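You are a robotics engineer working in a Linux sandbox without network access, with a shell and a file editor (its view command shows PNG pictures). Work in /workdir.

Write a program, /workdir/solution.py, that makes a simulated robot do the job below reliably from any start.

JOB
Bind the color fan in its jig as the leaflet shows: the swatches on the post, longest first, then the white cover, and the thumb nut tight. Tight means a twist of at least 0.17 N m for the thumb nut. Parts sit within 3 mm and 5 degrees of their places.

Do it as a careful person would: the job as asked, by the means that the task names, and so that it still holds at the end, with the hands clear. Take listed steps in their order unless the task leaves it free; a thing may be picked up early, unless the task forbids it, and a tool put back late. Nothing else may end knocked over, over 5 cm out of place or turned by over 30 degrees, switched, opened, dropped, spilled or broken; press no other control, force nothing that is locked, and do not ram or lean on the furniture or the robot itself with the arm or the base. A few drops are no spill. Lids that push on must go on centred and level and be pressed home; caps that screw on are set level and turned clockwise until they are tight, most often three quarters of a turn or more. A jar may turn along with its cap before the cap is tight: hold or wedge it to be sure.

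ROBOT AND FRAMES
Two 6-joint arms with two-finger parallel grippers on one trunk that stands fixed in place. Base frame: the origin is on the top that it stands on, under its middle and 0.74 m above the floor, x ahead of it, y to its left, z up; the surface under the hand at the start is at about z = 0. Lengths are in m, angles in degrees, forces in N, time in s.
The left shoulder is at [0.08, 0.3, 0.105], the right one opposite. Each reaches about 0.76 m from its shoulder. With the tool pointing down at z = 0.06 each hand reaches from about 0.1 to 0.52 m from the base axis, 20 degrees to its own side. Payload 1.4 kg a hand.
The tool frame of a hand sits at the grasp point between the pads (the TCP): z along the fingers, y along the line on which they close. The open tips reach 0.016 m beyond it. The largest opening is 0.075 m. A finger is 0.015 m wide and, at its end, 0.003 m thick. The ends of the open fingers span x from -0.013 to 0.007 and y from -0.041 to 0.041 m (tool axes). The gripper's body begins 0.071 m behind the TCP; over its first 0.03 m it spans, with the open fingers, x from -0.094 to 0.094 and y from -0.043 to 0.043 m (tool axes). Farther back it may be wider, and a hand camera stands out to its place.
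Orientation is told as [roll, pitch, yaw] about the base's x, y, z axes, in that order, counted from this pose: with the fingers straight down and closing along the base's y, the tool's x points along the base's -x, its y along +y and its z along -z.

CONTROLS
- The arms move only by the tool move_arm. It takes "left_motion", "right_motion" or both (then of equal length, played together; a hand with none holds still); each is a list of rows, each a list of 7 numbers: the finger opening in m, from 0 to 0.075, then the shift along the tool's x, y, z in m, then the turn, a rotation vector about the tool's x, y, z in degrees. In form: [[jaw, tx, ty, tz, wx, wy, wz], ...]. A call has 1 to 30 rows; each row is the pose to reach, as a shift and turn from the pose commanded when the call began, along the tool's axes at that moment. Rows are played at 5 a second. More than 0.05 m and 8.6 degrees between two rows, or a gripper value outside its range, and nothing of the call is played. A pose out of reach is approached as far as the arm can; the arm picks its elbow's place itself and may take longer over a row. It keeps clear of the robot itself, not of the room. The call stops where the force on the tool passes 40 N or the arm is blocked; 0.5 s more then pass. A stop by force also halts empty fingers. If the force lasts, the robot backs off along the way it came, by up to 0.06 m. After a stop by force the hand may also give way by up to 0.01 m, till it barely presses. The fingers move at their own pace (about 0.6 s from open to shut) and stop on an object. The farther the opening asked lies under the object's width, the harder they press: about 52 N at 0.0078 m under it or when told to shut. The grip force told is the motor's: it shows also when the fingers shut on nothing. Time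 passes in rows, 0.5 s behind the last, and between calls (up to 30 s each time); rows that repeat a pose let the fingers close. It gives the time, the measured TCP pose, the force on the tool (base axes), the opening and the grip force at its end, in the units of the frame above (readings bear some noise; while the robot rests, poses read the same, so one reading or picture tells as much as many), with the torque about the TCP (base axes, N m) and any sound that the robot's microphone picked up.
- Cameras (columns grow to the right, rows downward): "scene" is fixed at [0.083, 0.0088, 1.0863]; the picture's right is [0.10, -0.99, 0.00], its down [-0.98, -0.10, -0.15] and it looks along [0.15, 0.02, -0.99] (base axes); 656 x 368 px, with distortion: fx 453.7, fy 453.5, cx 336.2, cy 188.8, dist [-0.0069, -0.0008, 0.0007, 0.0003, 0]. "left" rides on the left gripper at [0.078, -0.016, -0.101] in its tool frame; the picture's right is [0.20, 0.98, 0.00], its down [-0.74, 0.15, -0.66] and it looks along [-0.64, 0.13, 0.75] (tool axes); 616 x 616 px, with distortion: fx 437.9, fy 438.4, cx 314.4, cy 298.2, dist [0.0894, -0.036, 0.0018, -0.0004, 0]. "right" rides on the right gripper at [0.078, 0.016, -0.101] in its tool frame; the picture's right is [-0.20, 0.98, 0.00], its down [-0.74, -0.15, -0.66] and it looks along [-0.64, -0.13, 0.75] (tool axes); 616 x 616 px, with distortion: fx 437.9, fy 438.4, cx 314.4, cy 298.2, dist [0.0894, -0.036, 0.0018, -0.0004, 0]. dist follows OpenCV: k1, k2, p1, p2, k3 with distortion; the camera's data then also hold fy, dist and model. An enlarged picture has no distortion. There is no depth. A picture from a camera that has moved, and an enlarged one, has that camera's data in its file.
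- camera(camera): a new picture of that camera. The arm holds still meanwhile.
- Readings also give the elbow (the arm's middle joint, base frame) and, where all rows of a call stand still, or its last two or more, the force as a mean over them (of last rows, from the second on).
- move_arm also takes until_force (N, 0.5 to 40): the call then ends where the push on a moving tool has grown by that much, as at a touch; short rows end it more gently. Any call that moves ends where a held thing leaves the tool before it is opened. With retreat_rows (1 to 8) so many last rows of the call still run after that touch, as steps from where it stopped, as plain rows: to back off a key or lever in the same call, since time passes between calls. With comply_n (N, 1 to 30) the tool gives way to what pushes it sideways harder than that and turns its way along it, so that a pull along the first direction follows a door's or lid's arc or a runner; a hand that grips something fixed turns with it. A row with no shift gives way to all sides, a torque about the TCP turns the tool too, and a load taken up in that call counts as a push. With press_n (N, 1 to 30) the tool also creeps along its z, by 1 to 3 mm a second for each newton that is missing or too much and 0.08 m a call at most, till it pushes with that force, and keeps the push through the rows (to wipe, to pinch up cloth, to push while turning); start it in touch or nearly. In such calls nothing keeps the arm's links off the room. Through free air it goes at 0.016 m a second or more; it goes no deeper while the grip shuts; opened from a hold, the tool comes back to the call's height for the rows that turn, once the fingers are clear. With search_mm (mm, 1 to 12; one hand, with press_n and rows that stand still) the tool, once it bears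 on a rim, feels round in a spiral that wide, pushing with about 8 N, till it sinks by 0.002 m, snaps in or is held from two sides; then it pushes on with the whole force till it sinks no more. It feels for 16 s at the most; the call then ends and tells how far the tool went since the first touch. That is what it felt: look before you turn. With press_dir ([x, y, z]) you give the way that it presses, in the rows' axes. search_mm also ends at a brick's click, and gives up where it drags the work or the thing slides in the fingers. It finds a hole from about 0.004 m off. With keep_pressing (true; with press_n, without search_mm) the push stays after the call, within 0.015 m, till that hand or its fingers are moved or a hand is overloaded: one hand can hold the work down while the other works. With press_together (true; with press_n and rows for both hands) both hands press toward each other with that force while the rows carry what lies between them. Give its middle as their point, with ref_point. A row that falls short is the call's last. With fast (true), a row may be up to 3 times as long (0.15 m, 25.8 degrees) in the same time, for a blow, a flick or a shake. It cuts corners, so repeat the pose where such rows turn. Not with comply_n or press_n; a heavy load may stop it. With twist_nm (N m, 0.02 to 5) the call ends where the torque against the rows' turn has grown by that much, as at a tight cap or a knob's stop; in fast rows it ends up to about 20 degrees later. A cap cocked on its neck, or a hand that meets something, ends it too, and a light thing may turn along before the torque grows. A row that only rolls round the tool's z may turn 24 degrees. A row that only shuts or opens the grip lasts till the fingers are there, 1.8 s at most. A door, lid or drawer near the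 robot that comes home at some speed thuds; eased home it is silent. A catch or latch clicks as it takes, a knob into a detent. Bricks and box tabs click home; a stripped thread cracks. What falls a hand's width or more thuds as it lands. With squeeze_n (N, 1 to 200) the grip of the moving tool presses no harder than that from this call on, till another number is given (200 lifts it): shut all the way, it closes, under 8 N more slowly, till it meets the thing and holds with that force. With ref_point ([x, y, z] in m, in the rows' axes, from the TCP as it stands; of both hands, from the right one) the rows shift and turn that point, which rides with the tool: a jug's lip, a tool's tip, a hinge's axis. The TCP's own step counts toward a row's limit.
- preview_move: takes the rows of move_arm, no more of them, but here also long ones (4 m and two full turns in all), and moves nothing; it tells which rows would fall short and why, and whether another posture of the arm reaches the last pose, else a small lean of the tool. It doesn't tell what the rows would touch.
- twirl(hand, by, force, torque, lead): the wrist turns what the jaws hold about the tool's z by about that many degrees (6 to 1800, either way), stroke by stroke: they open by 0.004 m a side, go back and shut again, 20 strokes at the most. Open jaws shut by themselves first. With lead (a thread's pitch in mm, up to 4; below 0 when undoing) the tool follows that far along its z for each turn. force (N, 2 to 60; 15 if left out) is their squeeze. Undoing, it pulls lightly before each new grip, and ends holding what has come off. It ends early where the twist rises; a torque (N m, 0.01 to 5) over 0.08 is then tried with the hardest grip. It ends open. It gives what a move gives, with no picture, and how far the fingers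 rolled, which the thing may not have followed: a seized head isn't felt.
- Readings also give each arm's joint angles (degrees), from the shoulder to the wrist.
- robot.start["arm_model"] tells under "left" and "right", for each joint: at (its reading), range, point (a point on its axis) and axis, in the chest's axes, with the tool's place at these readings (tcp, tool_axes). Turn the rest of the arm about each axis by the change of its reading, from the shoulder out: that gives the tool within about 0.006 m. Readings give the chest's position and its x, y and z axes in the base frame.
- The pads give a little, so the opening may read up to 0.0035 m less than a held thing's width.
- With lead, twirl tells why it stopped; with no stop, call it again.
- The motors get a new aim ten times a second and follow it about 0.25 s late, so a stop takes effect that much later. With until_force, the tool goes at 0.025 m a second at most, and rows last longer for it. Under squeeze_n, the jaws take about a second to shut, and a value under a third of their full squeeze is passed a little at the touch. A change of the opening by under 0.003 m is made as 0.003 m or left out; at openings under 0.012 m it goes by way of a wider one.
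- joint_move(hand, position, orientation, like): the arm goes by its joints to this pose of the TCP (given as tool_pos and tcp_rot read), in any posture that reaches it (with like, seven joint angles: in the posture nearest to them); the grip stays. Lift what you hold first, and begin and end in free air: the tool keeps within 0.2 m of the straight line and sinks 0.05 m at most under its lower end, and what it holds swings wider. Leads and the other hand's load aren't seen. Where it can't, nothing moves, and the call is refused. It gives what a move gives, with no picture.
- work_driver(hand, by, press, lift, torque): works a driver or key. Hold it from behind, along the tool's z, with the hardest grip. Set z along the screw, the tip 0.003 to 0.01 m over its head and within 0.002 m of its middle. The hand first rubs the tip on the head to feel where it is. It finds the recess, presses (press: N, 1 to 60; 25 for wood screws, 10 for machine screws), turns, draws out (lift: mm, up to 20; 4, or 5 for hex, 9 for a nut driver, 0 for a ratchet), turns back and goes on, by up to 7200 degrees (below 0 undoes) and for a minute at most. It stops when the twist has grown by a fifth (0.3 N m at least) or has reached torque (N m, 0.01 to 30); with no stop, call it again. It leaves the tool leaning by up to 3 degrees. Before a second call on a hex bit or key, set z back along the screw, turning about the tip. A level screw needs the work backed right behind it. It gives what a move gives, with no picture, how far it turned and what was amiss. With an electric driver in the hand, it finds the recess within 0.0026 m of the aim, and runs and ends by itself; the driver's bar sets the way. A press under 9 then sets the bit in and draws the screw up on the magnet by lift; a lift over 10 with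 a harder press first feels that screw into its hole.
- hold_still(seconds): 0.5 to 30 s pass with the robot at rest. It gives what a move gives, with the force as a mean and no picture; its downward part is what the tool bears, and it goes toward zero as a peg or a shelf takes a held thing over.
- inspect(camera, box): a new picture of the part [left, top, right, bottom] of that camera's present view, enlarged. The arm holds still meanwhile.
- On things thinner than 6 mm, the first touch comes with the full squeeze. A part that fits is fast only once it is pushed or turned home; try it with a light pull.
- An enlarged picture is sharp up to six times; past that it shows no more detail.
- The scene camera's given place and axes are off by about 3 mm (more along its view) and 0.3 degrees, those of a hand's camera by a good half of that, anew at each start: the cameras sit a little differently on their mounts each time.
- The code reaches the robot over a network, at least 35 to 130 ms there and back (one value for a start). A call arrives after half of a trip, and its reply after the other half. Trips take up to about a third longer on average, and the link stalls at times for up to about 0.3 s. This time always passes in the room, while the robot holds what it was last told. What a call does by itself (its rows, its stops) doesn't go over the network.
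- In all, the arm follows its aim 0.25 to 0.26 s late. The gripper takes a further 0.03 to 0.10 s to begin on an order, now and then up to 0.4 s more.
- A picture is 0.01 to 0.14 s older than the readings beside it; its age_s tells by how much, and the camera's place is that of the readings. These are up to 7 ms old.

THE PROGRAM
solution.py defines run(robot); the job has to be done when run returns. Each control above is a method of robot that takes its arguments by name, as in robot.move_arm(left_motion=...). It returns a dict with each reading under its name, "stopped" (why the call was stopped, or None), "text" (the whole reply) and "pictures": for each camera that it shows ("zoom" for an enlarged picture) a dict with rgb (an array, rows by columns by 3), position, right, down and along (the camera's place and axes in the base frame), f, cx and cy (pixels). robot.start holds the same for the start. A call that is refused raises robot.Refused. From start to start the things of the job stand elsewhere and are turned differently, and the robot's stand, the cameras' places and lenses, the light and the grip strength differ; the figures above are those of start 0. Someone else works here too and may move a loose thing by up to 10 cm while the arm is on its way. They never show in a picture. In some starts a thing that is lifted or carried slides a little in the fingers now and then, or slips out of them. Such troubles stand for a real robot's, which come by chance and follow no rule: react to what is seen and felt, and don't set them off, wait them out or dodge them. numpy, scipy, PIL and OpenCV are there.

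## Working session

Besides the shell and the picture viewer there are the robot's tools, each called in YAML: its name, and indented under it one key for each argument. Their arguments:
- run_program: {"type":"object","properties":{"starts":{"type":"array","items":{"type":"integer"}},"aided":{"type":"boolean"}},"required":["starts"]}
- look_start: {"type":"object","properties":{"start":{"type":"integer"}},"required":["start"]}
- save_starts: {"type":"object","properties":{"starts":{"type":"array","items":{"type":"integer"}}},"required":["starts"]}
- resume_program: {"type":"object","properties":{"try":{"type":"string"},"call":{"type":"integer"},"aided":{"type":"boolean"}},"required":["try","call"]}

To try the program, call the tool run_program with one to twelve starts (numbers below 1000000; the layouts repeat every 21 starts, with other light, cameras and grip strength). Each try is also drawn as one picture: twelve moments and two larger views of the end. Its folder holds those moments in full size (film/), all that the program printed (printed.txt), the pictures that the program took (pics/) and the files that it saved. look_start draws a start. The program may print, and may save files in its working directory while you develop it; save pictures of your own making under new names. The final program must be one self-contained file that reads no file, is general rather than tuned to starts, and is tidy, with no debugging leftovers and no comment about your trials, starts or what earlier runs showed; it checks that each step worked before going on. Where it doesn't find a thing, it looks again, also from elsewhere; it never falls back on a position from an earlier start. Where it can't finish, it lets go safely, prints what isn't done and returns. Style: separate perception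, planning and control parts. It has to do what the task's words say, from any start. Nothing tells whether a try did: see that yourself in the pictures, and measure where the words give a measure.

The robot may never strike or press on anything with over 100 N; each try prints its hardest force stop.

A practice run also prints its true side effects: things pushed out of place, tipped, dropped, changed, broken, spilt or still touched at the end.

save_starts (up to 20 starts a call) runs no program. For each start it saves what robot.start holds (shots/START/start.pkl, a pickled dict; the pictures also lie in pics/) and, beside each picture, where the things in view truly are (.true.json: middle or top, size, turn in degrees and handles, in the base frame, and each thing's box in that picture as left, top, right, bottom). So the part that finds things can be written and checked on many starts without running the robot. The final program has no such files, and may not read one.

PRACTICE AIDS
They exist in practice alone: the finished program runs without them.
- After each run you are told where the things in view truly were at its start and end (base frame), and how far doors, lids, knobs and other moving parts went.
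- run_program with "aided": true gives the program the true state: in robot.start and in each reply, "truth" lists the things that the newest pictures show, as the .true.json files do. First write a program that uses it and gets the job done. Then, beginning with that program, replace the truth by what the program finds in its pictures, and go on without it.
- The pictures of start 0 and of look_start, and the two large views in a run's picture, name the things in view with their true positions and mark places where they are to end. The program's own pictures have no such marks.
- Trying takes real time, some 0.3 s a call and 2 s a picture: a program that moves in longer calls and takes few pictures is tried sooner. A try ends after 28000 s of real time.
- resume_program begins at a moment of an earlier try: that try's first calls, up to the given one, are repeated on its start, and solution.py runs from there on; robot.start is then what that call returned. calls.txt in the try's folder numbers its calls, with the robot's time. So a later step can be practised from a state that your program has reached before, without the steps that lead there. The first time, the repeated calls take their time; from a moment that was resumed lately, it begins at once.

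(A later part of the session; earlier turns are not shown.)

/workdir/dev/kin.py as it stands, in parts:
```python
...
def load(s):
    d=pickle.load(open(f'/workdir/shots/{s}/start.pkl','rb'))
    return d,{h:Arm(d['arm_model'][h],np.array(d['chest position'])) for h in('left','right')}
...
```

```bash
cd /workdir; cat dev/p4_arm.py dev/p6_hand.py dev/dbg.py dev/e2.py
```

```text
# --------------------------------------------------------------------------------------
# Planning: the arm
# --------------------------------------------------------------------------------------

JOINTS = [0, 1, 3, 4, 5, 6]


class Arm:
    """Kinematics of one arm, and a running estimate of how it differs from its readings.

    `errors` holds six joint offsets (radians), two factors for the sag under the arm's own
    weight, and the shift of the arm's base against the frame in which the things are mapped.
    """

    def __init__(self, model, chest):
        self.reference = np.radians(np.array(model["at"])[JOINTS])
        self.limits = np.radians(np.array(model["range"])[JOINTS])
        self.limits[2, 0] = np.radians(22)  # the arm is stretched out just under this angle
        self.points = np.array(model["point"])[JOINTS] + chest
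        self.axes = unit(np.array(model["axis"])[JOINTS])
        self.tool = frame(Rotation.from_matrix(np.array(model["tool_axes"]).T).as_matrix(),
                          np.array(model["tcp"]) + chest)
        self.base = self.points[0] * [1, 1, 0]
        self.errors = np.r_[np.radians([0, -0.8, 0, -0.8, 0, 0, 0.1, 0.5]), 0, 0, 0]
        self.doubt = np.diag(np.r_[np.radians([1, 1, 1.2, 2, 2.5, 3, 0.05, 0.3]),
                                   0.007, 0.007, 0.002] ** 2)

    def chain(self, angles):
        """Tool poses, joint points and joint axes for rows of joint angles."""
        angles = np.atleast_2d(angles)
        pose = np.tile(np.eye(4), (len(angles), 1, 1))
        points, axes = np.zeros((2, len(angles), 6, 3))
        for j, (point, axis) in enumerate(zip(self.points, self.axes)):
            axes[:, j] = pose[:, :3, :3] @ axis
            points[:, j] = pose[:, :3, :3] @ point + pose[:, :3, 3]
            joint = np.tile(np.eye(4), (len(angles), 1, 1))
            turned = np.outer(angles[:, j] - self.reference[j], axis)
            joint[:, :3, :3] = Rotation.from_rotvec(turned).as_matrix()
            joint[:, :3, 3] = point - joint[:, :3, :3] @ point
            pose = pose @ joint
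        return pose @ self.tool, points, axes

    def bend(self, angles, errors):
        """By how much the links are turned further than the motors read."""
        tool, points, axes = self.chain(angles)
        gripper = tool[:, :3, 3] - 0.11 * tool[:, :3, 2]
        hand = [(4.4, points[:, 4]), (8.8, gripper)]
        links = [(11.8, points[:, 1:3].mean(1)), (9.8, points[:, 2:4].mean(1))]
        bend = np.tile(errors[:6], (len(tool), 1))
        for j, factor, weights in ((1, errors[6], links + hand), (3, errors[7], hand)):
            torque = sum(np.cross(at - points[:, j], -newtons * Z) for newtons, at in weights)
            bend[:, j] += factor * np.sum(torque * axes[:, j], 1)
        return bend

    def posture(self, angles, errors=None):
        """True tool poses and joint points for rows of motor angles."""
        errors = self.errors if errors is None else errors
        tool, points, _ = self.chain(np.atleast_2d(angles) + self.bend(angles, errors))
        return shift(*errors[8:]) @ tool, points + errors[8:]

    def true_pose(self, angles, read, errors=None):
        return self.posture(angles, errors)[0][0] @ inverse(self.chain(angles)[0][0]) @ read

    def bodies(self, angles):
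        """Convex bodies, in the map's frame, that cover the arm."""
        tool, points = self.posture(angles)
        cube = 0.042 * box_corners((-1, 1), (-1, 1), (-1, 1))
        links = [np.vstack([a + cube, b + cube]) for a, b in zip(points[0], points[0, 1:])]
        hand = [box_corners((-0.10, 0.012), (-0.07, 0.07), (-0.17, TIP)),
                box_corners((0, 0.105), (-0.035, 0.035), (-0.13, -0.09))]
        return links + [carry(tool[0], body) for body in hand]

    def solve(self, poses):
        """Motor angles for true tool poses, and the room to the nearest joint limit in degrees."""
        goals = shift(*-self.errors[8:]) @ np.array(poses).reshape(-1, 4, 4)
        angles = self.first_guess(goals)
        for _ in range(14):
            tool, points, axes = self.chain(angles)
            twist = Rotation.from_matrix(goals[:, :3, :3] @ tool[:, :3, :3].transpose(0, 2, 1))
            miss = np.c_[goals[:, :3, 3] - tool[:, :3, 3], 0.2 * twist.as_rotvec()]
            rates = np.concatenate([np.cross(axes, tool[:, None, :3, 3] - points), 0.2 * axes], 2)
            step = np.linalg.solve(rates @ rates.transpose(0, 2, 1) + 1e-5 * np.eye(6),
                                   rates @ miss[..., None])[..., 0]
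            angles += step * 0.5 / np.maximum(np.abs(step).max(1, keepdims=True), 0.5)
        angles[:, 5] = np.radians(wrap(np.degrees(angles[:, 5])))
        angles -= self.bend(angles, self.errors)
        room = np.degrees(np.minimum(angles - self.limits[:, 0], self.limits[:, 1] - angles).min(1))
        return angles, np.where(np.linalg.norm(miss, axis=1) < 3e-4, room, -90.0)

    def first_guess(self, goals):
        wrist = goals[:, :3, 3] - 0.166 * goals[:, :3, 2] - self.base
        bearing = np.arctan2(wrist[:, 1], wrist[:, 0])
        roll = np.arctan2(-goals[:, 1, 0], -goals[:, 0, 0]) - bearing
        angles = np.tile(np.radians([0.0, 20, 85, 65, 90, 0]), (len(goals), 1))
        angles[:, 0] = bearing * np.sign(self.axes[0, 2])
        angles[:, 5] = np.radians(wrap(np.degrees(roll))) * -np.sign(self.axes[0, 2])
        return angles

    def learn(self, angles, read, thing_in_tool, thing, covariance):
        """Refine `errors` from the sight of a thing whose pose is known within `covariance`."""
        def miss(errors):
            return to_step(inverse(thing) @ self.true_pose(angles, read, errors) @ thing_in_tool)

        now = miss(self.errors)
        slopes = np.array([miss(self.errors + 1e-5 * s) - now for s in np.eye(11)]).T / 1e-5
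        total = slopes @ self.doubt @ slopes.T + covariance + spread(0.0012, 0.35, 0.35)
        if now @ np.linalg.solve(total, now) > 60:
            return
        gain = self.doubt @ slopes.T @ np.linalg.inv(total)
        self.errors = self.errors - gain @ now
        self.doubt = self.doubt - gain @ slopes @ self.doubt


# --------------------------------------------------------------------------------------
# Control: one hand
# --------------------------------------------------------------------------------------

class Trouble(Exception):
    """A step did not work out."""


class Hand:
    """Moves one hand in the frame of the map and takes its pictures."""

    def __init__(self, robot, side, readings):
        self.robot, self.side, self.readings = robot, side, readings
        self.arm = Arm(robot.start["arm_model"][side], np.array(robot.start["chest position"]))
        self.mount = inverse(self.read) @ Picture(robot.start["pictures"][side]).pose
        self.jaw = WIDE_OPEN

    def reading(self, name):
        return self.readings[f"{self.side}_{name}"]

    @property
    def read(self):
        """The tool's pose as the motors tell it."""
        rotation = Rotation.from_euler("xyz", self.reading("tcp_rot"), degrees=True)
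        return frame(rotation.as_matrix(), self.reading("tool_pos")) @ FINGERS_DOWN

    @property
    def angles(self):
        return np.radians(np.array(self.reading("joint angles"))[JOINTS])

    @property
    def pose(self):
        """The best estimate of the tool's true pose."""
        return self.arm.true_pose(self.angles, self.read)

    @property
    def gap(self):
        return self.reading("finger_gap")

    def note(self, reply):
        self.readings.update({k: v for k, v in reply.items() if k != "pictures"})
        return reply

    def play(self, steps, **options):
        """Run through poses given in the tool's present frame; tells why it stopped early."""
        origin = np.eye(4)
        for first in range(0, len(steps), 30):
            chunk = steps[first:first + 30]
            rows = [to_step(inverse(origin) @ pose) for pose in chunk]
            rows = [[self.jaw, *map(float, row[:3]), *map(float, np.degrees(row[3:]))] for row in rows]
            reply = self.note(self.robot.move_arm(**{f"{self.side}_motion": rows}, **options))
            if reply["stopped"]:
                return reply["stopped"]
            origin = chunk[-1]
        return None

    def step(self, step, pace=0.01, **options):
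        """Move by `step` of the tool's frame, at `pace` metres a row."""
        way, angle = gap_between(np.eye(4), step)
        count = int(max(way / pace, angle / min(6.0, 400 * pace))) + 1
        return self.play([blend(np.eye(4), step, (i + 1) / count) for i in range(count)], **options)

    def step_to(self, goal):
        """The step of the motors' tool that takes the true tool to `goal`."""
        angles, room = self.arm.solve([self.pose, goal])
        if room.min() < -60:
            return inverse(self.pose) @ goal
        here, there = self.arm.chain(angles)[0]
        return inverse(here) @ there

    def glide(self, goal, pace=0.01, **options):
        """Move to a true pose in a straight line."""
        return self.step(self.step_to(goal), pace, **options)

    def settle(self, goal, within=0.0004, tries=8):
        """Work against the joints' friction until the motors read `goal`."""
        aim = self.read @ self.step_to(goal)
        for _ in range(tries):
            way, angle = gap_between(self.read, aim)
            if way < within and angle < 800 * within:
                break
            if self.step(inverse(self.read) @ aim, 0.005):
                break
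        return gap_between(self.read, aim)

    def swing(self, route, pace=0.035):
        """Move through rows of joint angles."""
        route = [self.angles, *route]
        path = []
        for start, end in zip(route, route[1:]):
            poses = self.arm.chain(np.linspace(start, end, 9))[0]
            way, angle = np.max([gap_between(a, b) for a, b in zip(poses, poses[1:])], 0) * 8
            count = int(max(way / pace, angle / 7.0)) + 1
            path += list(self.arm.chain(np.linspace(start, end, count + 1)[1:])[0])
        origin = inverse(self.arm.chain(self.angles)[0][0])
        return self.play([origin @ pose for pose in path])

    def set_jaw(self, opening, **options):
        self.jaw = float(opening)
        self.play([np.eye(4)] * 3, **options)

    def look(self):
        """A picture with the camera placed in the map and the hand itself marked as hidden."""
        picture = Picture(self.robot.camera(camera=self.side)["pictures"][self.side])
        picture.pose = self.pose @ self.mount
        bodies = [carry(inverse(self.mount), body) for body in gripper_bodies(self.gap)]
        picture.hidden = picture.covered_by(bodies, 0.002)
        return picture


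import pickle,sys,os
def draw(pic,pose,outline,reach=0.001,hidden=None,im=None,col=(0,255,0)):
    hidden=pic.hidden if hidden is None else hidden
    if im is None:
        im=pic.rgb[...,::-1].clip(0,255).astype(np.uint8).copy()
        cs,_=cv2.findContours(hidden,cv2.RETR_LIST,cv2.CHAIN_APPROX_NONE); cv2.drawContours(im,cs,-1,(255,0,255),1)
    for e in outline(inverse(pose)[:3,3],reach):
        if not len(e.points): continue
        t=trace_edges(pic,pose,e,reach,hidden)
        if t is None: continue
        P,px,n,f=t; uv=pic.pixels(carry(pose,P)); m=np.abs(((uv-px)*n).sum(1))
        for a,ok,mm in zip(uv,f,m):
            cv2.circle(im,(int(a[0]*16),int(a[1]*16)),20,col if ok and mm<1.2 else (0,0,255),-1,cv2.LINE_AA,4)
    return im
def tool_read(r,h):
    return frame(Rotation.from_euler('xyz',r[h+'_tcp_rot'],degrees=True).as_matrix(),r[h+'_tool_pos'])@FINGERS_DOWN
def sheet(ims,cols,f='/workdir/m.png',width=1850):
    h=max(i.shape[0] for i in ims);w=max(i.shape[1] for i in ims)
    W=np.zeros((h*((len(ims)+cols-1)//cols),w*cols,3),np.uint8)
    for k,i in enumerate(ims): W[(k//cols)*h:(k//cols)*h+i.shape[0],(k%cols)*w:(k%cols)*w+i.shape[1]]=i
    if W.shape[1]>width: W=cv2.resize(W,None,fx=width/W.shape[1],fy=width/W.shape[1],interpolation=cv2.INTER_AREA)
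    cv2.imwrite(f,W)
def st(pose):
    s=to_step(pose); return '[%6.2f %6.2f %6.2f | %5.2f %5.2f %5.2f]'%(*(s[:3]*1e3),*np.degrees(s[3:]))
np.set_printoptions(precision=4,suppress=True,linewidth=200)
class Spy:
    def __init__(s,robot,f='calls.log'): s.r=robot; s.start=robot.start; s.Refused=robot.Refused; s.f=open(f,'w',buffering=1); s.n=0
    def __getattr__(s,name):
        def call(**kw):
            s.n+=1; r=getattr(s.r,name)(**kw)
            side='left' if ('left_motion' in kw or kw.get('hand')=='left') else 'right'
            if side+'_tool_pos' in r and name!='preview_move':
                m=kw.get(side+'_motion'); o={k:v for k,v in kw.items() if 'motion' not in k}
                a='' if m is None else '%dx jaw %.0f %s %s'%(len(m),m[-1][0]*1e3,(np.array(m[-1][1:4])*1e3).round(1).tolist(),np.round(m[-1][4:],1).tolist())
                print(s.n,'%.1f'%r['clock'],name,side[0],a,o or '','->',(np.array(r[side+'_tool_pos'])*1e3).round(1).tolist(),r[side+'_tcp_rot'],'F',r[side+'_force'],'T',r[side+'_wrist_torque'],'q',[r[side+'_joint angles'][i] for i in(0,1,3,4,5,6)],'%.1f'%(r[side+'_finger_gap']*1e3),r[side+'_grasp_force'],r['stopped'] or '',
                      ' | '.join(l for l in r['text'].split('\n') if not l.startswith(('clock','left_','right_','chest','left joints','right joints','stopped'))),file=s.f)
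            else: print(s.n,name,kw if name!='preview_move' else r['text'],file=s.f)
            return r
        return call
def grasp_pose(x,flip,pitch,roll=0,depth=0.0025,part=None):
    R=turn(Z,180*flip)@turn(Y,-pitch)@turn(X,roll)@FINGERS_DOWN
    tips=carry(R,box_corners((-0.0055,0.0055),(-0.017,0.017),(0,)))
    return shift(x,0,-depth-tips[:,2].min())@R@shift(z=-TIP)
def run(robot):
    robot=Spy(robot); S=robot.start; RD={k:v for k,v in S.items() if k!='pictures'}; H={h:Hand(robot,h,RD) for h in('left','right')}
    LOG=[]; sys.stdout=open('log.txt','w',buffering=1)
    import json
    TR={t['name']:t for t in json.load(open('/workdir/shots/0/pics/000_scene.true.json'))['things']}
    def tp(part):
        t=TR['fan front cover' if part.colour=='white' else part.name]
        return flat(t['centre'],t['yaw'])@shift(part.back-part.length/2,0,-part.height/2)
    t=TR['fan back cover']; J=flat((*t['centre'][:2],0),t['yaw'])@shift(-0.075)
    def look(h,tag,**kw):
        p=h.look(); LOG.append(dict(tag=tag,side=h.side,rgb=p.rgb.astype(np.uint8),pose=p.pose,focal=p.focal,centre=p.centre,dist=p.dist,mount=h.mount,gap=h.gap,**kw)); pickle.dump(LOG,open('log.pkl','wb')); return p
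    def goto(h,T):
        q,room=h.arm.solve([T]); print('goto',np.degrees(q[0]).round(),room); assert room[0]>1
        print(h.swing([q[0]]))
    def fitpart(p,part,prior,cov,reaches,**kw):
        col=face_colour(p,part,prior); f=fit_outline(p,part_outline(part,col),prior,cov,reaches,**kw); return f
    stack=[]
    for h,g in((H['right'],grasp_pose(0.02,1,0)),(H['left'],grasp_pose(0.02,0,25))):
        goto(h,J@shift(z=0.08)@g); p=look(h,'jig')
        f=fit_outline(p,jig_outline,inverse(p.pose)@J,spread(0.02,5,5),(0.016,0.012,0.008,0.005,0.003,0.002,0.001,0.001),jig_bodies())
        print('jig',st(inverse(J)@p.pose@f.pose),f.found,f.expected)
        h.arm.learn(h.angles,h.read,h.mount@f.pose,J,f.covariance); print(st(inverse(J)@h.pose@h.mount@f.pose),np.degrees(h.arm.errors[:8]),h.arm.errors[8:])
        h.swing([np.radians([-10,0,100,75,90,0])])
    for part,h,g in((SWATCHES[0],H['right'],grasp_pose(0.020,1,0)),(SWATCHES[1],H['left'],grasp_pose(0.013,0,25))):
        P=tp(part); h.jaw=0.052
        goto(h,P@shift(z=0.06)@g)
        for up in(0.02,0.008,0):
            p=look(h,'pick',part=part.name,guess=P)
            f=fitpart(p,part,inverse(p.pose)@P,spread(0.01,2,3),(0.008,0.005,0.003,0.002,0.001,0.001)); P=p.pose@f.pose
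            print('part',st(inverse(tp(part))@P),f.found,f.expected,np.sqrt(np.diag(f.covariance)))
            h.glide(P@shift(z=up)@g); print(h.settle(P@shift(z=up)@g),RD['clock'])
        p=look(h,'pick',part=part.name,guess=P); f=fitpart(p,part,inverse(p.pose)@P,spread(0.01,2,3),(0.003,0.002,0.001,0.001)); print('at',st(g@h.mount@f.pose))
        h.set_jaw(0.0); print(RD['text'])
        p=look(h,'shut',part=part.name,guess=P); f=fitpart(p,part,f.pose,spread(0.01,2,3),(0.003,0.002,0.001,0.001)); print('shut',st(g@h.mount@f.pose))
        h.glide(shift(z=0.055)@h.pose)
        p=look(h,'held',part=part.name,held=f.pose); f=fitpart(p,part,f.pose,spread(0.01,2,3),(0.003,0.002,0.001,0.001)); print('held',st(g@h.mount@f.pose),h.gap)
        goto(h,J@shift(z=0.065)@inverse(h.mount@f.pose)); Jn=J
        for z in(0.055,0.050,0.048,0.048,0.040,0.030,part.seat+0.003,None):
            p=look(h,'place',part=part.name,held=f.pose,jig=Jn,stack=[s.name for s in stack])
            f=fitpart(p,part,f.pose,spread(0.003,2,2),(0.003,0.002,0.001,0.001))
            hid=p.covered_by([carry(f.pose,body_of(part))],0.001)
            fj=fit_outline(p,jig_outline,inverse(p.pose)@Jn,spread(0.01,2,2),(0.005,0.003,0.002,0.001,0.001),jig_bodies()+[body_of(s)+s.seat*Z for s in stack],hid); Jn=p.pose@fj.pose
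            print('in hand',st(g@h.mount@f.pose),'%.2f'%agreement(f),'on jig',st(inverse(fj.pose)@f.pose),'%.2f'%agreement(fj),'jig',st(inverse(J)@Jn),h.reading('force'))
            if z is None: break
            goal=Jn@shift(z=z)@inverse(h.mount@f.pose); print(z,h.glide(goal,0.004),h.settle(goal,tries=8 if z>0.047 else 0),RD['clock'])
        h.set_jaw(0.046); look(h,'released',part=part.name,held=f.pose,jig=Jn,stack=[s.name for s in stack])
        h.glide(shift(z=0.05)@h.pose); look(h,'above',part=part.name,jig=Jn,stack=[s.name for s in stack]); stack.append(part)
        h.swing([np.radians([-10,0,100,75,90,0])])
```

```bash
cd /workdir; cat dev/y8.py dev/y6.py dev/y2.py dev/y4.py; cat dev/e1.py; head -c 3000 tab.txt; ls runs | head -80
```

```text
exec(open('/workdir/dev/y6.py').read().split('if __name')[0]); exec(open('/workdir/dev/p4_arm.py').read())
import time
for s in range(20):
    S=pickle.load(open(f'/workdir/shots/{s}/start.pkl','rb')); A={h:Arm(S['arm_model'][h],np.array(S['chest position'])) for h in('left','right')}; T=truth(s); P=[]; t0=time.time()
    for rd,pic in [(e['read'],e['pic']) for e in log(s) if e['tag']=='park']+[(S,S['pictures']['scene'])]:
        p=Picture(pic); p.hide([b for h in A for b in A[h].bodies(np.radians(np.array(rd[h+'_joint angles'])[JOINTS]))],0.008); P.append(p)
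    tab=[np.median([p.table_colour() for p in P],0)]*len(P)
    L=find_leaflet(TopView(P,tab,(0.4,-0.15,0.0),0.6,0.005)); o='%2d'%s
    def e(a,b): d=inverse(a)@b; return '%3.0f %3.0f %4.0f'%(d[0,3]*1e3,d[1,3]*1e3,yaw_of(d))
    o+=' L '+(e(T['leaflet']@turn(Z,90)@shift(-0.096),L) if 'leaflet' in T and L is not None else str(L is not None))
    for p in P: p.hide([carry(L,leaflet_body())],0.01)
    v=TopView(P,tab,(0.4,-0.15,0.015),0.6,0.0015); J=find_jig(v); o+=' J '+(e(T['jig'],J) if J is not None and 'jig' in T else str(J is not None))
    o+=' %.2f/%.2f'%(post_score(v,J),post_score(v,J@shift(0.15)@turn(Z,180)))
    for part in PARTS:
        sc,p=find_part(v,part)
        if p is not None and part is not NUT: v.ignore(carry(p,rim_of(part)[0]+0.004*rim_of(part)[1]))
        o+=' |%.2f '%sc+(e(T[part.name],p) if p is not None and part.name in T else '     -      ')
    print(o,'%.0fs'%(time.time()-t0))
for f in('p1_common','p1b_shapes','p2_fit','p3_outline','dbg'): exec(open(f'/workdir/dev/{f}.py').read())
import json
def log(s): return pickle.load(open(f'/workdir/runs/00{6+s//10}_start{s}/log.pkl','rb'))
def truth(s):
    T={t['name']:t for t in json.load(open(f'/workdir/shots/{s}/pics/000_scene.true.json'))['things']}
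    for e in log(s):
        for t in e['truth'] or []: T.setdefault(t['name'] if t['name']!='drying rest' else 'rest%d'%(t['centre'][1]>-0.2),t)
    out={}
    for p in PARTS:
        t=T.get('fan front cover' if p.colour=='white' else p.name)
        if t: out[p.name]=flat(t['centre'],t['yaw'])@shift(p.back-p.length/2,0,-p.height/2)
    t=T.get('fan back cover')
    if t: out['jig']=flat((*t['centre'][:2],0),t['yaw'])@shift(-0.075)
    t=T.get('fan leaflet')
    if t: out['leaflet']=flat((*t['centre'][:2],0),t['yaw'])
    return out
if __name__=='__main__':
  np.set_printoptions(precision=2)
  for s in range(20):
    T=truth(s); P=[Picture(e['pic']) for e in log(s) if e['tag']=='park']
    def col(pts):
        c=[]
        for p in P:
            uv=p.pixels(carry(inverse(p.pose),pts)); c+=list(p.colours(uv)[p.shows(uv)])
        return np.median(c,0) if c else np.zeros(3)
    tab=col(np.c_[np.random.uniform(0.1,0.6,500),np.random.uniform(-0.5,0.3,500),np.zeros(500)]); o='%2d %s'%(s,tab.astype(int))
    def d(c):
        h,sa,v=cv2.cvtColor((c/tab)[None,None].astype(np.float32),cv2.COLOR_RGB2HSV)[0,0]; return ' |%4d %.2f %.2f'%(wrap(h),sa,v)
    for p in PARTS:
        o+=d(col(carry(T[p.name],np.c_[np.linspace(0.02,p.length-0.05,20),np.zeros(20),np.zeros(20)+0.004] if p is not NUT else circle(0.007)+0.015*Z))) if p.name in T else ' |'+' '*14
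    if 'jig' in T: o+=d(col(carry(T['jig'],[[x,y,0.01] for x in np.linspace(0,0.15,9) for y in(-.033,.033)])))+d(col(carry(T['jig'],[[x,0,0.014] for x in np.linspace(0.02,0.15,9)])))
    print(o,'' if 'leaflet' in T else 'noleaflet')
for f in('p1_common','p1b_shapes','p2_fit','p3_outline','dbg'): exec(open(f'/workdir/dev/{f}.py').read())
def topic(e):
    p=Picture.__new__(Picture); p.rgb=e['rgb'].astype(np.float32); p.pose=e['pose']; p.focal=e['focal']; p.centre=e['centre']; p.dist=e['dist']; p.hidden=np.zeros(p.rgb.shape[:2],np.uint8)
    p.hidden=p.covered_by([carry(inverse(e['mount']),b) for b in gripper_bodies(e['gap'])],0.002); return p
PN={p.name:p for p in PARTS}
if __name__=='__main__':
    L=pickle.load(open(sys.argv[1]+'/log.pkl','rb')); ims=[]
    print([(i,e['tag']) for i,e in enumerate(L)])
    for i in map(int,sys.argv[2:]):
        e=L[i]; p=topic(e); im=draw(p,np.eye(4),lambda e,r:[])
        if 'part' in e and('held' in e or 'guess' in e):
            part=PN[e['part']]; prior=e['held'] if 'held' in e else inverse(p.pose)@e['guess']
            o=part_outline(part,face_colour(p,part,prior)); f=fit_outline(p,o,prior,spread(0.01,2,3),(0.008,0.005,0.003,0.002,0.001,0.001) if 'guess' in e else (0.003,0.002,0.001,0.001)); im=draw(p,f.pose,o,im=im)
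        cv2.putText(im,'%d %s'%(i,e['tag']),(5,20),0,0.7,(0,255,255),2); ims.append(im)
    sheet(ims,3)
exec(open('/workdir/dev/y3.py').read().split('if __name')[0])
P0=dict(ta=3.0,tb=6.0,zb=15.5,xk=-5.5,xc=-20.0,tin=0.0)
def darkness(c): return -np.log(c.mean(-1)+5)/0.5
def tips(gap,P):
    d={k:v/1000 for k,v in P.items()}; out=[]
    for s in(-1,1):
        pt=lambda x,t,z: np.array([x,s*(gap/2+t),z])
        out+=[line_edges('outer',pt(0.0055,d['ta'],0.014),pt(0.0062,d['tb'],0.002),s*Y,darkness,0.001),
              line_edges('end',pt(0.004,d['tin'],d['zb']),pt(-0.004,d['tin'],d['zb']),-s*Y,darkness,0.001),
              line_edges('slope',pt(d['xk']-0.001,d['tin'],0.0145),pt(d['xc'],d['tin'],0.0),-s*Y,darkness,0.0015)]
    out=[e._replace(points=np.linspace(e.points[0],e.points[-1],10),along=np.tile(e.along[0],(10,1)),outward=np.tile(e.outward[0],(10,1))) for e in out]
    return out
P=dict(P0); free=list(P); poses=[inverse(v[3]) for v in V]; cov=spread(0.0015,0.03,0.03)
for it in range(8):
    H=np.zeros((len(free),)*2);g=np.zeros(len(free)); rs=[]
    for k,(s,h,p,m,gap) in enumerate(V):
        f=fit_outline(p,lambda e,r:tips(gap,P),inverse(m),cov,(0.004,0.002,0.001,0.0005) if it<3 else (0.001,0.0005),start=poses[k]); poses[k]=pose=f.pose
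        tr=[(i,trace_edges(p,pose,e,0.0007,p.hidden)) for i,e in enumerate(tips(gap,P))]; tr=[(i,t) for i,t in tr if t is not None and len(t[0])==10]
        def res(pose,P):
            E=tips(gap,P); return np.concatenate([(((p.pixels(carry(pose,E[i].points))-t[1])*t[2]).sum(1))[t[3]] for i,t in tr])
        r=res(pose,P); rs+=list(r); w=1/(1+(r/1.0)**2)**2
        A=np.array([res(pose@from_step(s*1e-5),P)-r for s in np.eye(6)]).T/1e-5
        B=np.array([res(pose,{**P,k:P[k]+0.01})-r for k in free]).T/0.01
        bel=np.linalg.inv(cov); Ai=np.linalg.inv(A.T@(A*w[:,None])+bel); AB=A.T@(B*w[:,None]); Ar=A.T@(w*r)+bel@to_step(m@pose)
        H+=B.T@(B*w[:,None])-AB.T@Ai@AB; g+=B.T@(w*r)-AB.T@Ai@Ar
    pw=np.array([1e4 if k=='tin' else 0.3 for k in free]); dx=-np.linalg.solve(H+np.diag(pw),g+pw*np.array([P[k]-P0[k] for k in free]))
    for k,d in zip(free,dx): P[k]+=d
    print({k:round(float(v),2) for k,v in P.items()},np.std(rs).round(2),np.median(np.abs(rs)).round(2))
E=np.array([(v[3]@q)[:3,3]*1e3 for v,q in zip(V,poses)]); M=np.array([v[3][:3,3]*1e3*[1,1 if v[1]=='right' else -1,1] for v in V]); TM=np.array([inverse(q)[:3,3]*1e3*[1,1 if v[1]=='right' else -1,1] for v,q in zip(V,poses)])
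print('err',E.mean(0),E.std(0),'given',M.mean(0),M.std(0),'fitted',TM.mean(0),TM.std(0)); print('repeat',(E.reshape(20,2,2,3)[:,0]-E.reshape(20,2,2,3)[:,1]).reshape(-1,3).std(0)); print(E[:8])
sheet([draw(V[k][2],poses[k],lambda e,r:tips(V[k][4],P))[120:400] for k in(0,1,5,9)],2)
def run(robot):
    S=robot.start; A={h:Arm(S['arm_model'][h],np.array(S['chest position'])) for h in('left','right')}
    last=S; LOG=[]; sys.stdout=open('log.txt','w')
    def q(h): return np.radians(np.array(last[h+'_joint angles'])[JOINTS])
    def go(goals,jaw=0.075):
        nonlocal last
        rows={}
        for h,g in goals.items():
            a=A[h]; P=a.chain(np.linspace(q(h),np.radians(g),29))[0]
            rows[h+'_motion']=[[jaw,*map(float,s[:3]),*map(float,np.degrees(s[3:]))] for s in[to_step(inverse(P[0])@p) for p in P[1:]]]
        last=robot.move_arm(**rows); print(last['text'])
    def keep(tag,r):
        LOG.append(dict(tag=tag,read={k:v for k,v in last.items() if k not in('pictures','truth')},pic=list(r['pictures'].values())[0],truth=r.get('truth')))
    def shot(h):
        p=Picture(S['pictures']['scene']); T=tool_read(last,h); c=carry(inverse(p.pose),carry(T,[[0.02,0,-0.08]])); uv=p.pixels(c)[0]; w=0.2*p.focal[0]/c[0,2]
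        box=[int(max(0,uv[0]-w)),int(max(0,uv[1]-w*0.6)),int(min(656,uv[0]+w)),int(min(368,uv[1]+w*0.6))]
        keep(h,robot.inspect(camera='scene',box=box))
    go({h:[0,-12,112,78,90,0] for h in A})
    go({'left':[35,-35,130,5,90,0],'right':[-60,-12,112,78,90,0]},0.034)
    go({'left':[45,-35,130,5,90,0]},0.034); shot('left')
    go({'left':[45,-35,130,5,90,90]},0.034); shot('left')
    go({'left':[45,-35,130,5,90,-90]},0.034); shot('left')
    pickle.dump(LOG,open('log.pkl','wb')); sys.stdout.flush()
== 0 cam [0.083  0.0088 1.0863] [ 0.1542  0.0156 -0.9879] 453.7 (368, 656, 3) 437.9 (616, 616, 3) [0.3981, 0.2972, 0.114] [0.3974, -0.2975, 0.1216]
   red swatch       [0.441, -0.379, 0.014] [0.17, 0.034, 0.004] -95.0 True
   orange swatch    [0.342, 0.127, 0.014] [0.156, 0.034, 0.004] -81.0 True
   yellow swatch    [0.207, 0.106, 0.014] [0.142, 0.034, 0.004] -81.0 True
   green swatch     [0.509, -0.385, 0.014] [0.128, 0.034, 0.004] -95.0 False
   blue swatch      [0.274, 0.116, 0.014] [0.114, 0.034, 0.004] -81.0 True
   fan front cover  [0.374, -0.373, 0.014] [0.1, 0.034, 0.004] -95.0 True
   thumb nut        [0.456, -0.057, 0.008] [0.025, 0.025, 0.015] 171.0 True
   drying rest      [0.441, -0.379, 0.006] [0.07, 0.2, 0.012] -95.0 True
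   fan back cover   [0.318, -0.1, 0.028] [0.184, 0.034, 0.036] -90.0 True
   drying rest      [0.274, 0.116, 0.006] [0.07, 0.2, 0.012] -81.0 True
   fan leaflet      [0.602, -0.032, 0.133] [0.42, 0.193, 0.265] -93.0 True
== 1 cam [-0.1217  0.1544  1.4197] [ 0.2267 -0.1432 -0.9634] 503.6 (368, 656, 3) 437.9 (616, 616, 3) [0.3974, 0.2971, 0.1144] [0.3966, -0.2966, 0.1222]
   red swatch       [0.301, -0.375, 0.014] [0.17, 0.034, 0.004] -92.0 True
   orange swatch    [0.438, 0.213, 0.014] [0.156, 0.034, 0.004] -60.0 True
   yellow swatch    [0.321, 0.144, 0.014] [0.142, 0.034, 0.004] -60.0 True
   green swatch     [0.369, -0.377, 0.014] [0.128, 0.034, 0.004] -92.0 True
   blue swatch      [0.38, 0.178, 0.014] [0.114, 0.034, 0.004] -60.0 True
   fan front cover  [0.233, -0.373, 0.014] [0.1, 0.034, 0.004] -92.0 True
   thumb nut        [0.132, -0.003, 0.008] [0.025, 0.025, 0.015] -165.0 True
   drying rest      [0.38, 0.178, 0.006] [0.07, 0.2, 0.012] -60.0 True
   drying rest      [0.301, -0.375, 0.006] [0.07, 0.2, 0.012] -92.0 True
   fan leaflet      [0.585, -0.186, 0.133] [0.42, 0.193, 0.265] -103.0 True
   fan back cover   [0.318, -0.1, 0.028] [0.184, 0.034, 0.036] -90.0 True
== 2 cam [ 0.0724 -0.0055  1.0218] [ 0.1334 -0.0375 -0.9904] 368.3 (368, 656, 3) 437.9 (616, 616, 3) [0.3974, 0.2969, 0.114] [0.3976, -0.2967, 0.1215]
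   red swatch       [0.224, -0.334, 0.014] [0.17, 0.034, 0.004] -111.0 True
   orange swatch    [0.313, 0.153, 0.014] [0.156, 0.034, 0.004] -94.0 True
   yellow swatch    [0.178, 0.162, 0.014] [0.142, 0.034, 0.004] -94.0 True
   green swatch     [0.288, -0.358, 0.014] [0.128, 0.034, 0.004] -111.0 True
   blue swatch      [0.245, 0.158, 0.014] [0.114, 0.034, 0.004] -94.0 True
   fan front cover  [0.161, -0.31, 0.014] [0.1, 0.034, 0.004] -111.0 True
   thumb nut        [0.459, -0.017, 0.008] [0.025, 0.025, 0.015] 5.0 True
   drying rest      [0.224, -0.334, 0.006] [0.07, 0.2, 0.012] -111.0 True
   drying rest      [0.245, 0.158, 0.006] [0.07, 0.2, 0.012] -94.0 True
   fan back cover   [0.318, -0.1, 0.028] [0.184, 0.034, 0.036] -90.0 True
   fan leaflet      [0.616, -0.053, 0.133] [0.42, 0.193, 0.265] -98.0 True
== 3 cam [ 0.0459 -0.4227  1.0946] [ 0.0932  0.2251 -0.9699] 313.9 (368, 656, 3) 437.9 002_start1
003_start5
004_start0
005_start0
005_start12
005_start2
006_start0
006_start1
006_start2
006_start3
006_start4
006_start5
006_start6
006_start7
006_start8
006_start9
007_start10
007_start11
007_start12
007_start13
007_start14
007_start15
007_start16
007_start17
007_start18
007_start19
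008_start0
009_start0
010_start0
011_start0
012_start0
013_start0
```

```bash
cd /workdir; cat dev/e4.py; cat shots/0/pics/000_scene.true.json | python -c "
import json,sys
d=json.load(sys.stdin)
for t in d['things']: print(t)
print({k:v for k,v in d.items() if k!='things'})"
```

```text
def run(robot):
    robot=Spy(robot); S=robot.start; RD={k:v for k,v in S.items() if k!='pictures'}; h=Hand(robot,'right',RD); rng=np.random.default_rng(0)
    sys.stdout=open('log.txt','w',buffering=1)
    cmd=[h.read]; D=[]
    play=h.play
    def spy(steps,**o):
        r=play(steps,**o); cmd[0]=cmd[0]@steps[-1]; D.append((tag[0],cmd[0],h.read,h.angles,len(steps),h.reading('force'))); return r
    tag=['go']; h.play=spy
    h.swing([np.radians([47.6,29,75,77,87.5,-42])]); T0=cmd[0]
    def to(T,n=1,hold=0): 
        s=inverse(cmd[0])@T; h.play([blend(np.eye(4),s,(i+1)/n) for i in range(n)]+[s]*hold)
    # repeatability of an approach from above
    for name,up,n,hold in(('a10/1',0.01,1,0),('a10/4',0.01,4,0),('a10/10',0.01,10,0),('a10/4h',0.01,4,6),('a4/4',0.004,4,0)):
        for k in range(8):
            tag[0]='up'; to(T0@shift(z=-up)@shift(*rng.normal(0,0.001,3)),2); tag[0]=name; to(T0,n,hold)
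    for size in(0.0002,0.0005,0.001):
        tag[0]='s%g'%size
        for k in range(20): to(cmd[0]@shift(*rng.normal(0,size,3)))
    tag[0]='creep'
    for k in range(25): to(cmd[0]@shift(z=0.0004))
    tag[0]='creepx'
    for k in range(20): to(cmd[0]@shift(x=0.0003))
    pickle.dump(D,open('log.pkl','wb'))
{'name': 'red swatch', 'centre': [0.441, -0.379, 0.014], 'size': [0.17, 0.034, 0.004], 'yaw': -95.0, 'tilt': 0, 'foot_top_z': [0.012, 0.016], 'box': [477, 118, 524, 139]}
{'name': 'orange swatch', 'centre': [0.342, 0.127, 0.014], 'size': [0.156, 0.034, 0.004], 'yaw': -81.0, 'tilt': 0, 'foot_top_z': [0.012, 0.016], 'box': [269, 142, 334, 159]}
{'name': 'yellow swatch', 'centre': [0.207, 0.106, 0.014], 'size': [0.142, 0.034, 0.004], 'yaw': -81.0, 'tilt': 0, 'foot_top_z': [0.012, 0.016], 'box': [274, 197, 334, 215]}
{'name': 'green swatch', 'centre': [0.509, -0.385, 0.014], 'size': [0.128, 0.034, 0.004], 'yaw': -95.0, 'tilt': 0, 'foot_top_z': [0.012, 0.016]}
{'name': 'blue swatch', 'centre': [0.274, 0.116, 0.014], 'size': [0.114, 0.034, 0.004], 'yaw': -81.0, 'tilt': 0, 'foot_top_z': [0.012, 0.016], 'box': [278, 170, 326, 186]}
{'name': 'fan front cover', 'centre': [0.374, -0.373, 0.014], 'size': [0.1, 0.034, 0.004], 'yaw': -95.0, 'tilt': 0, 'foot_top_z': [0.012, 0.016], 'box': [486, 147, 525, 166]}
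{'name': 'thumb nut', 'centre': [0.456, -0.057, 0.008], 'size': [0.025, 0.025, 0.015], 'yaw': 171.0, 'tilt': 0, 'foot_top_z': [0.0, 0.015], 'box': [375, 107, 385, 118]}
{'name': 'drying rest', 'centre': [0.441, -0.379, 0.006], 'size': [0.07, 0.2, 0.012], 'yaw': -95.0, 'tilt': 0, 'foot_top_z': [0.0, 0.012], 'box': [490, 134, 524, 173]}
{'name': 'fan back cover', 'centre': [0.318, -0.1, 0.028], 'size': [0.184, 0.034, 0.036], 'yaw': -90.0, 'tilt': 0, 'foot_top_z': [0.01, 0.046], 'box': [355, 158, 432, 179]}
{'name': 'drying rest', 'centre': [0.274, 0.116, 0.006], 'size': [0.07, 0.2, 0.012], 'yaw': -81.0, 'tilt': 0, 'foot_top_z': [0.0, 0.012], 'box': [286, 137, 320, 220]}
{'name': 'fan leaflet', 'centre': [0.602, -0.032, 0.133], 'size': [0.42, 0.193, 0.265], 'yaw': -93.0, 'tilt': 0, 'foot_top_z': [0.0, 0.265], 'box': [285, -3, 491, 104]}
{'time_s': 0.0}
```

View /workdir/start0/pics/000_scene.png

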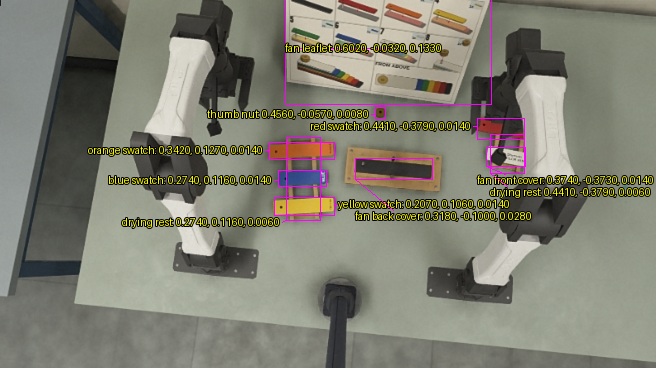

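```bash
cd /workdir; sed -i 's/o=part_outline(part,face_colour(p,part,prior));/o=part_outline(part,p.table_colour());/' dev/y2.py; python dev/y2.py runs/010_start0 2 3 5 7 10 12; sed -n 1,5p runs/010_start0/calls.log | cut -c1-400
```

```text
[(0, 'jig'), (1, 'jig'), (2, 'pick'), (3, 'pick'), (4, 'pick'), (5, 'pick'), (6, 'shut'), (7, 'held'), (8, 'place'), (9, 'place'), (10, 'place'), (11, 'place'), (12, 'place'), (13, 'place'), (14, 'place'), (15, 'place'), (16, 'released'), (17, 'above'), (18, 'pick'), (19, 'pick'), (20, 'pick'), (21, 'pick'), (22, 'shut'), (23, 'held'), (24, 'place'), (25, 'place'), (26, 'place'), (27, 'place'), (28, 'place'), (29, 'place'), (30, 'place'), (31, 'place'), (32, 'released'), (33, 'above')]
1 3.2 move_arm r 13x jaw 75 [80.9, 249.6, 30.6] [1.6, -0.4, -90.1]  -> [315.1, -48.2, 95.2] [0.3, 0.5, 89.9] F [2.6, 3.6, 0.8] T [0.04, 0.02, -0.08] q [49.3, 27.3, 77.5, 75.8, 90.1, -40.6] 75.1 0.2  
2 camera {'camera': 'right'}
3 6.9 move_arm r 15x jaw 75 [295.6, 9.8, -44.4] [4.1, -4.3, 99.8]  -> [307.4, -343.0, 141.5] [0.0, -5.0, -9.8] F [5.2, 0.9, 1.5] T [-0.06, -0.05, -0.06] q [-9.9, 0.5, 99.7, 74.8, 90.0, 0.0] 75.1 0.0  
4 10.2 move_arm l 14x jaw 75 [81.6, -333.4, 22.4] [18.7, -19.6, 88.6]  -> [315.7, -35.3, 92.4] [-0.5, -24.3, -89.4] F [-3.8, 5.2, -2.1] T [-0.04, -0.01, -0.02] q [50.1, 23.3, 83.9, 53.9, 74.5, -36.9] 75.1 0.0  
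5 camera {'camera': 'left'}
```

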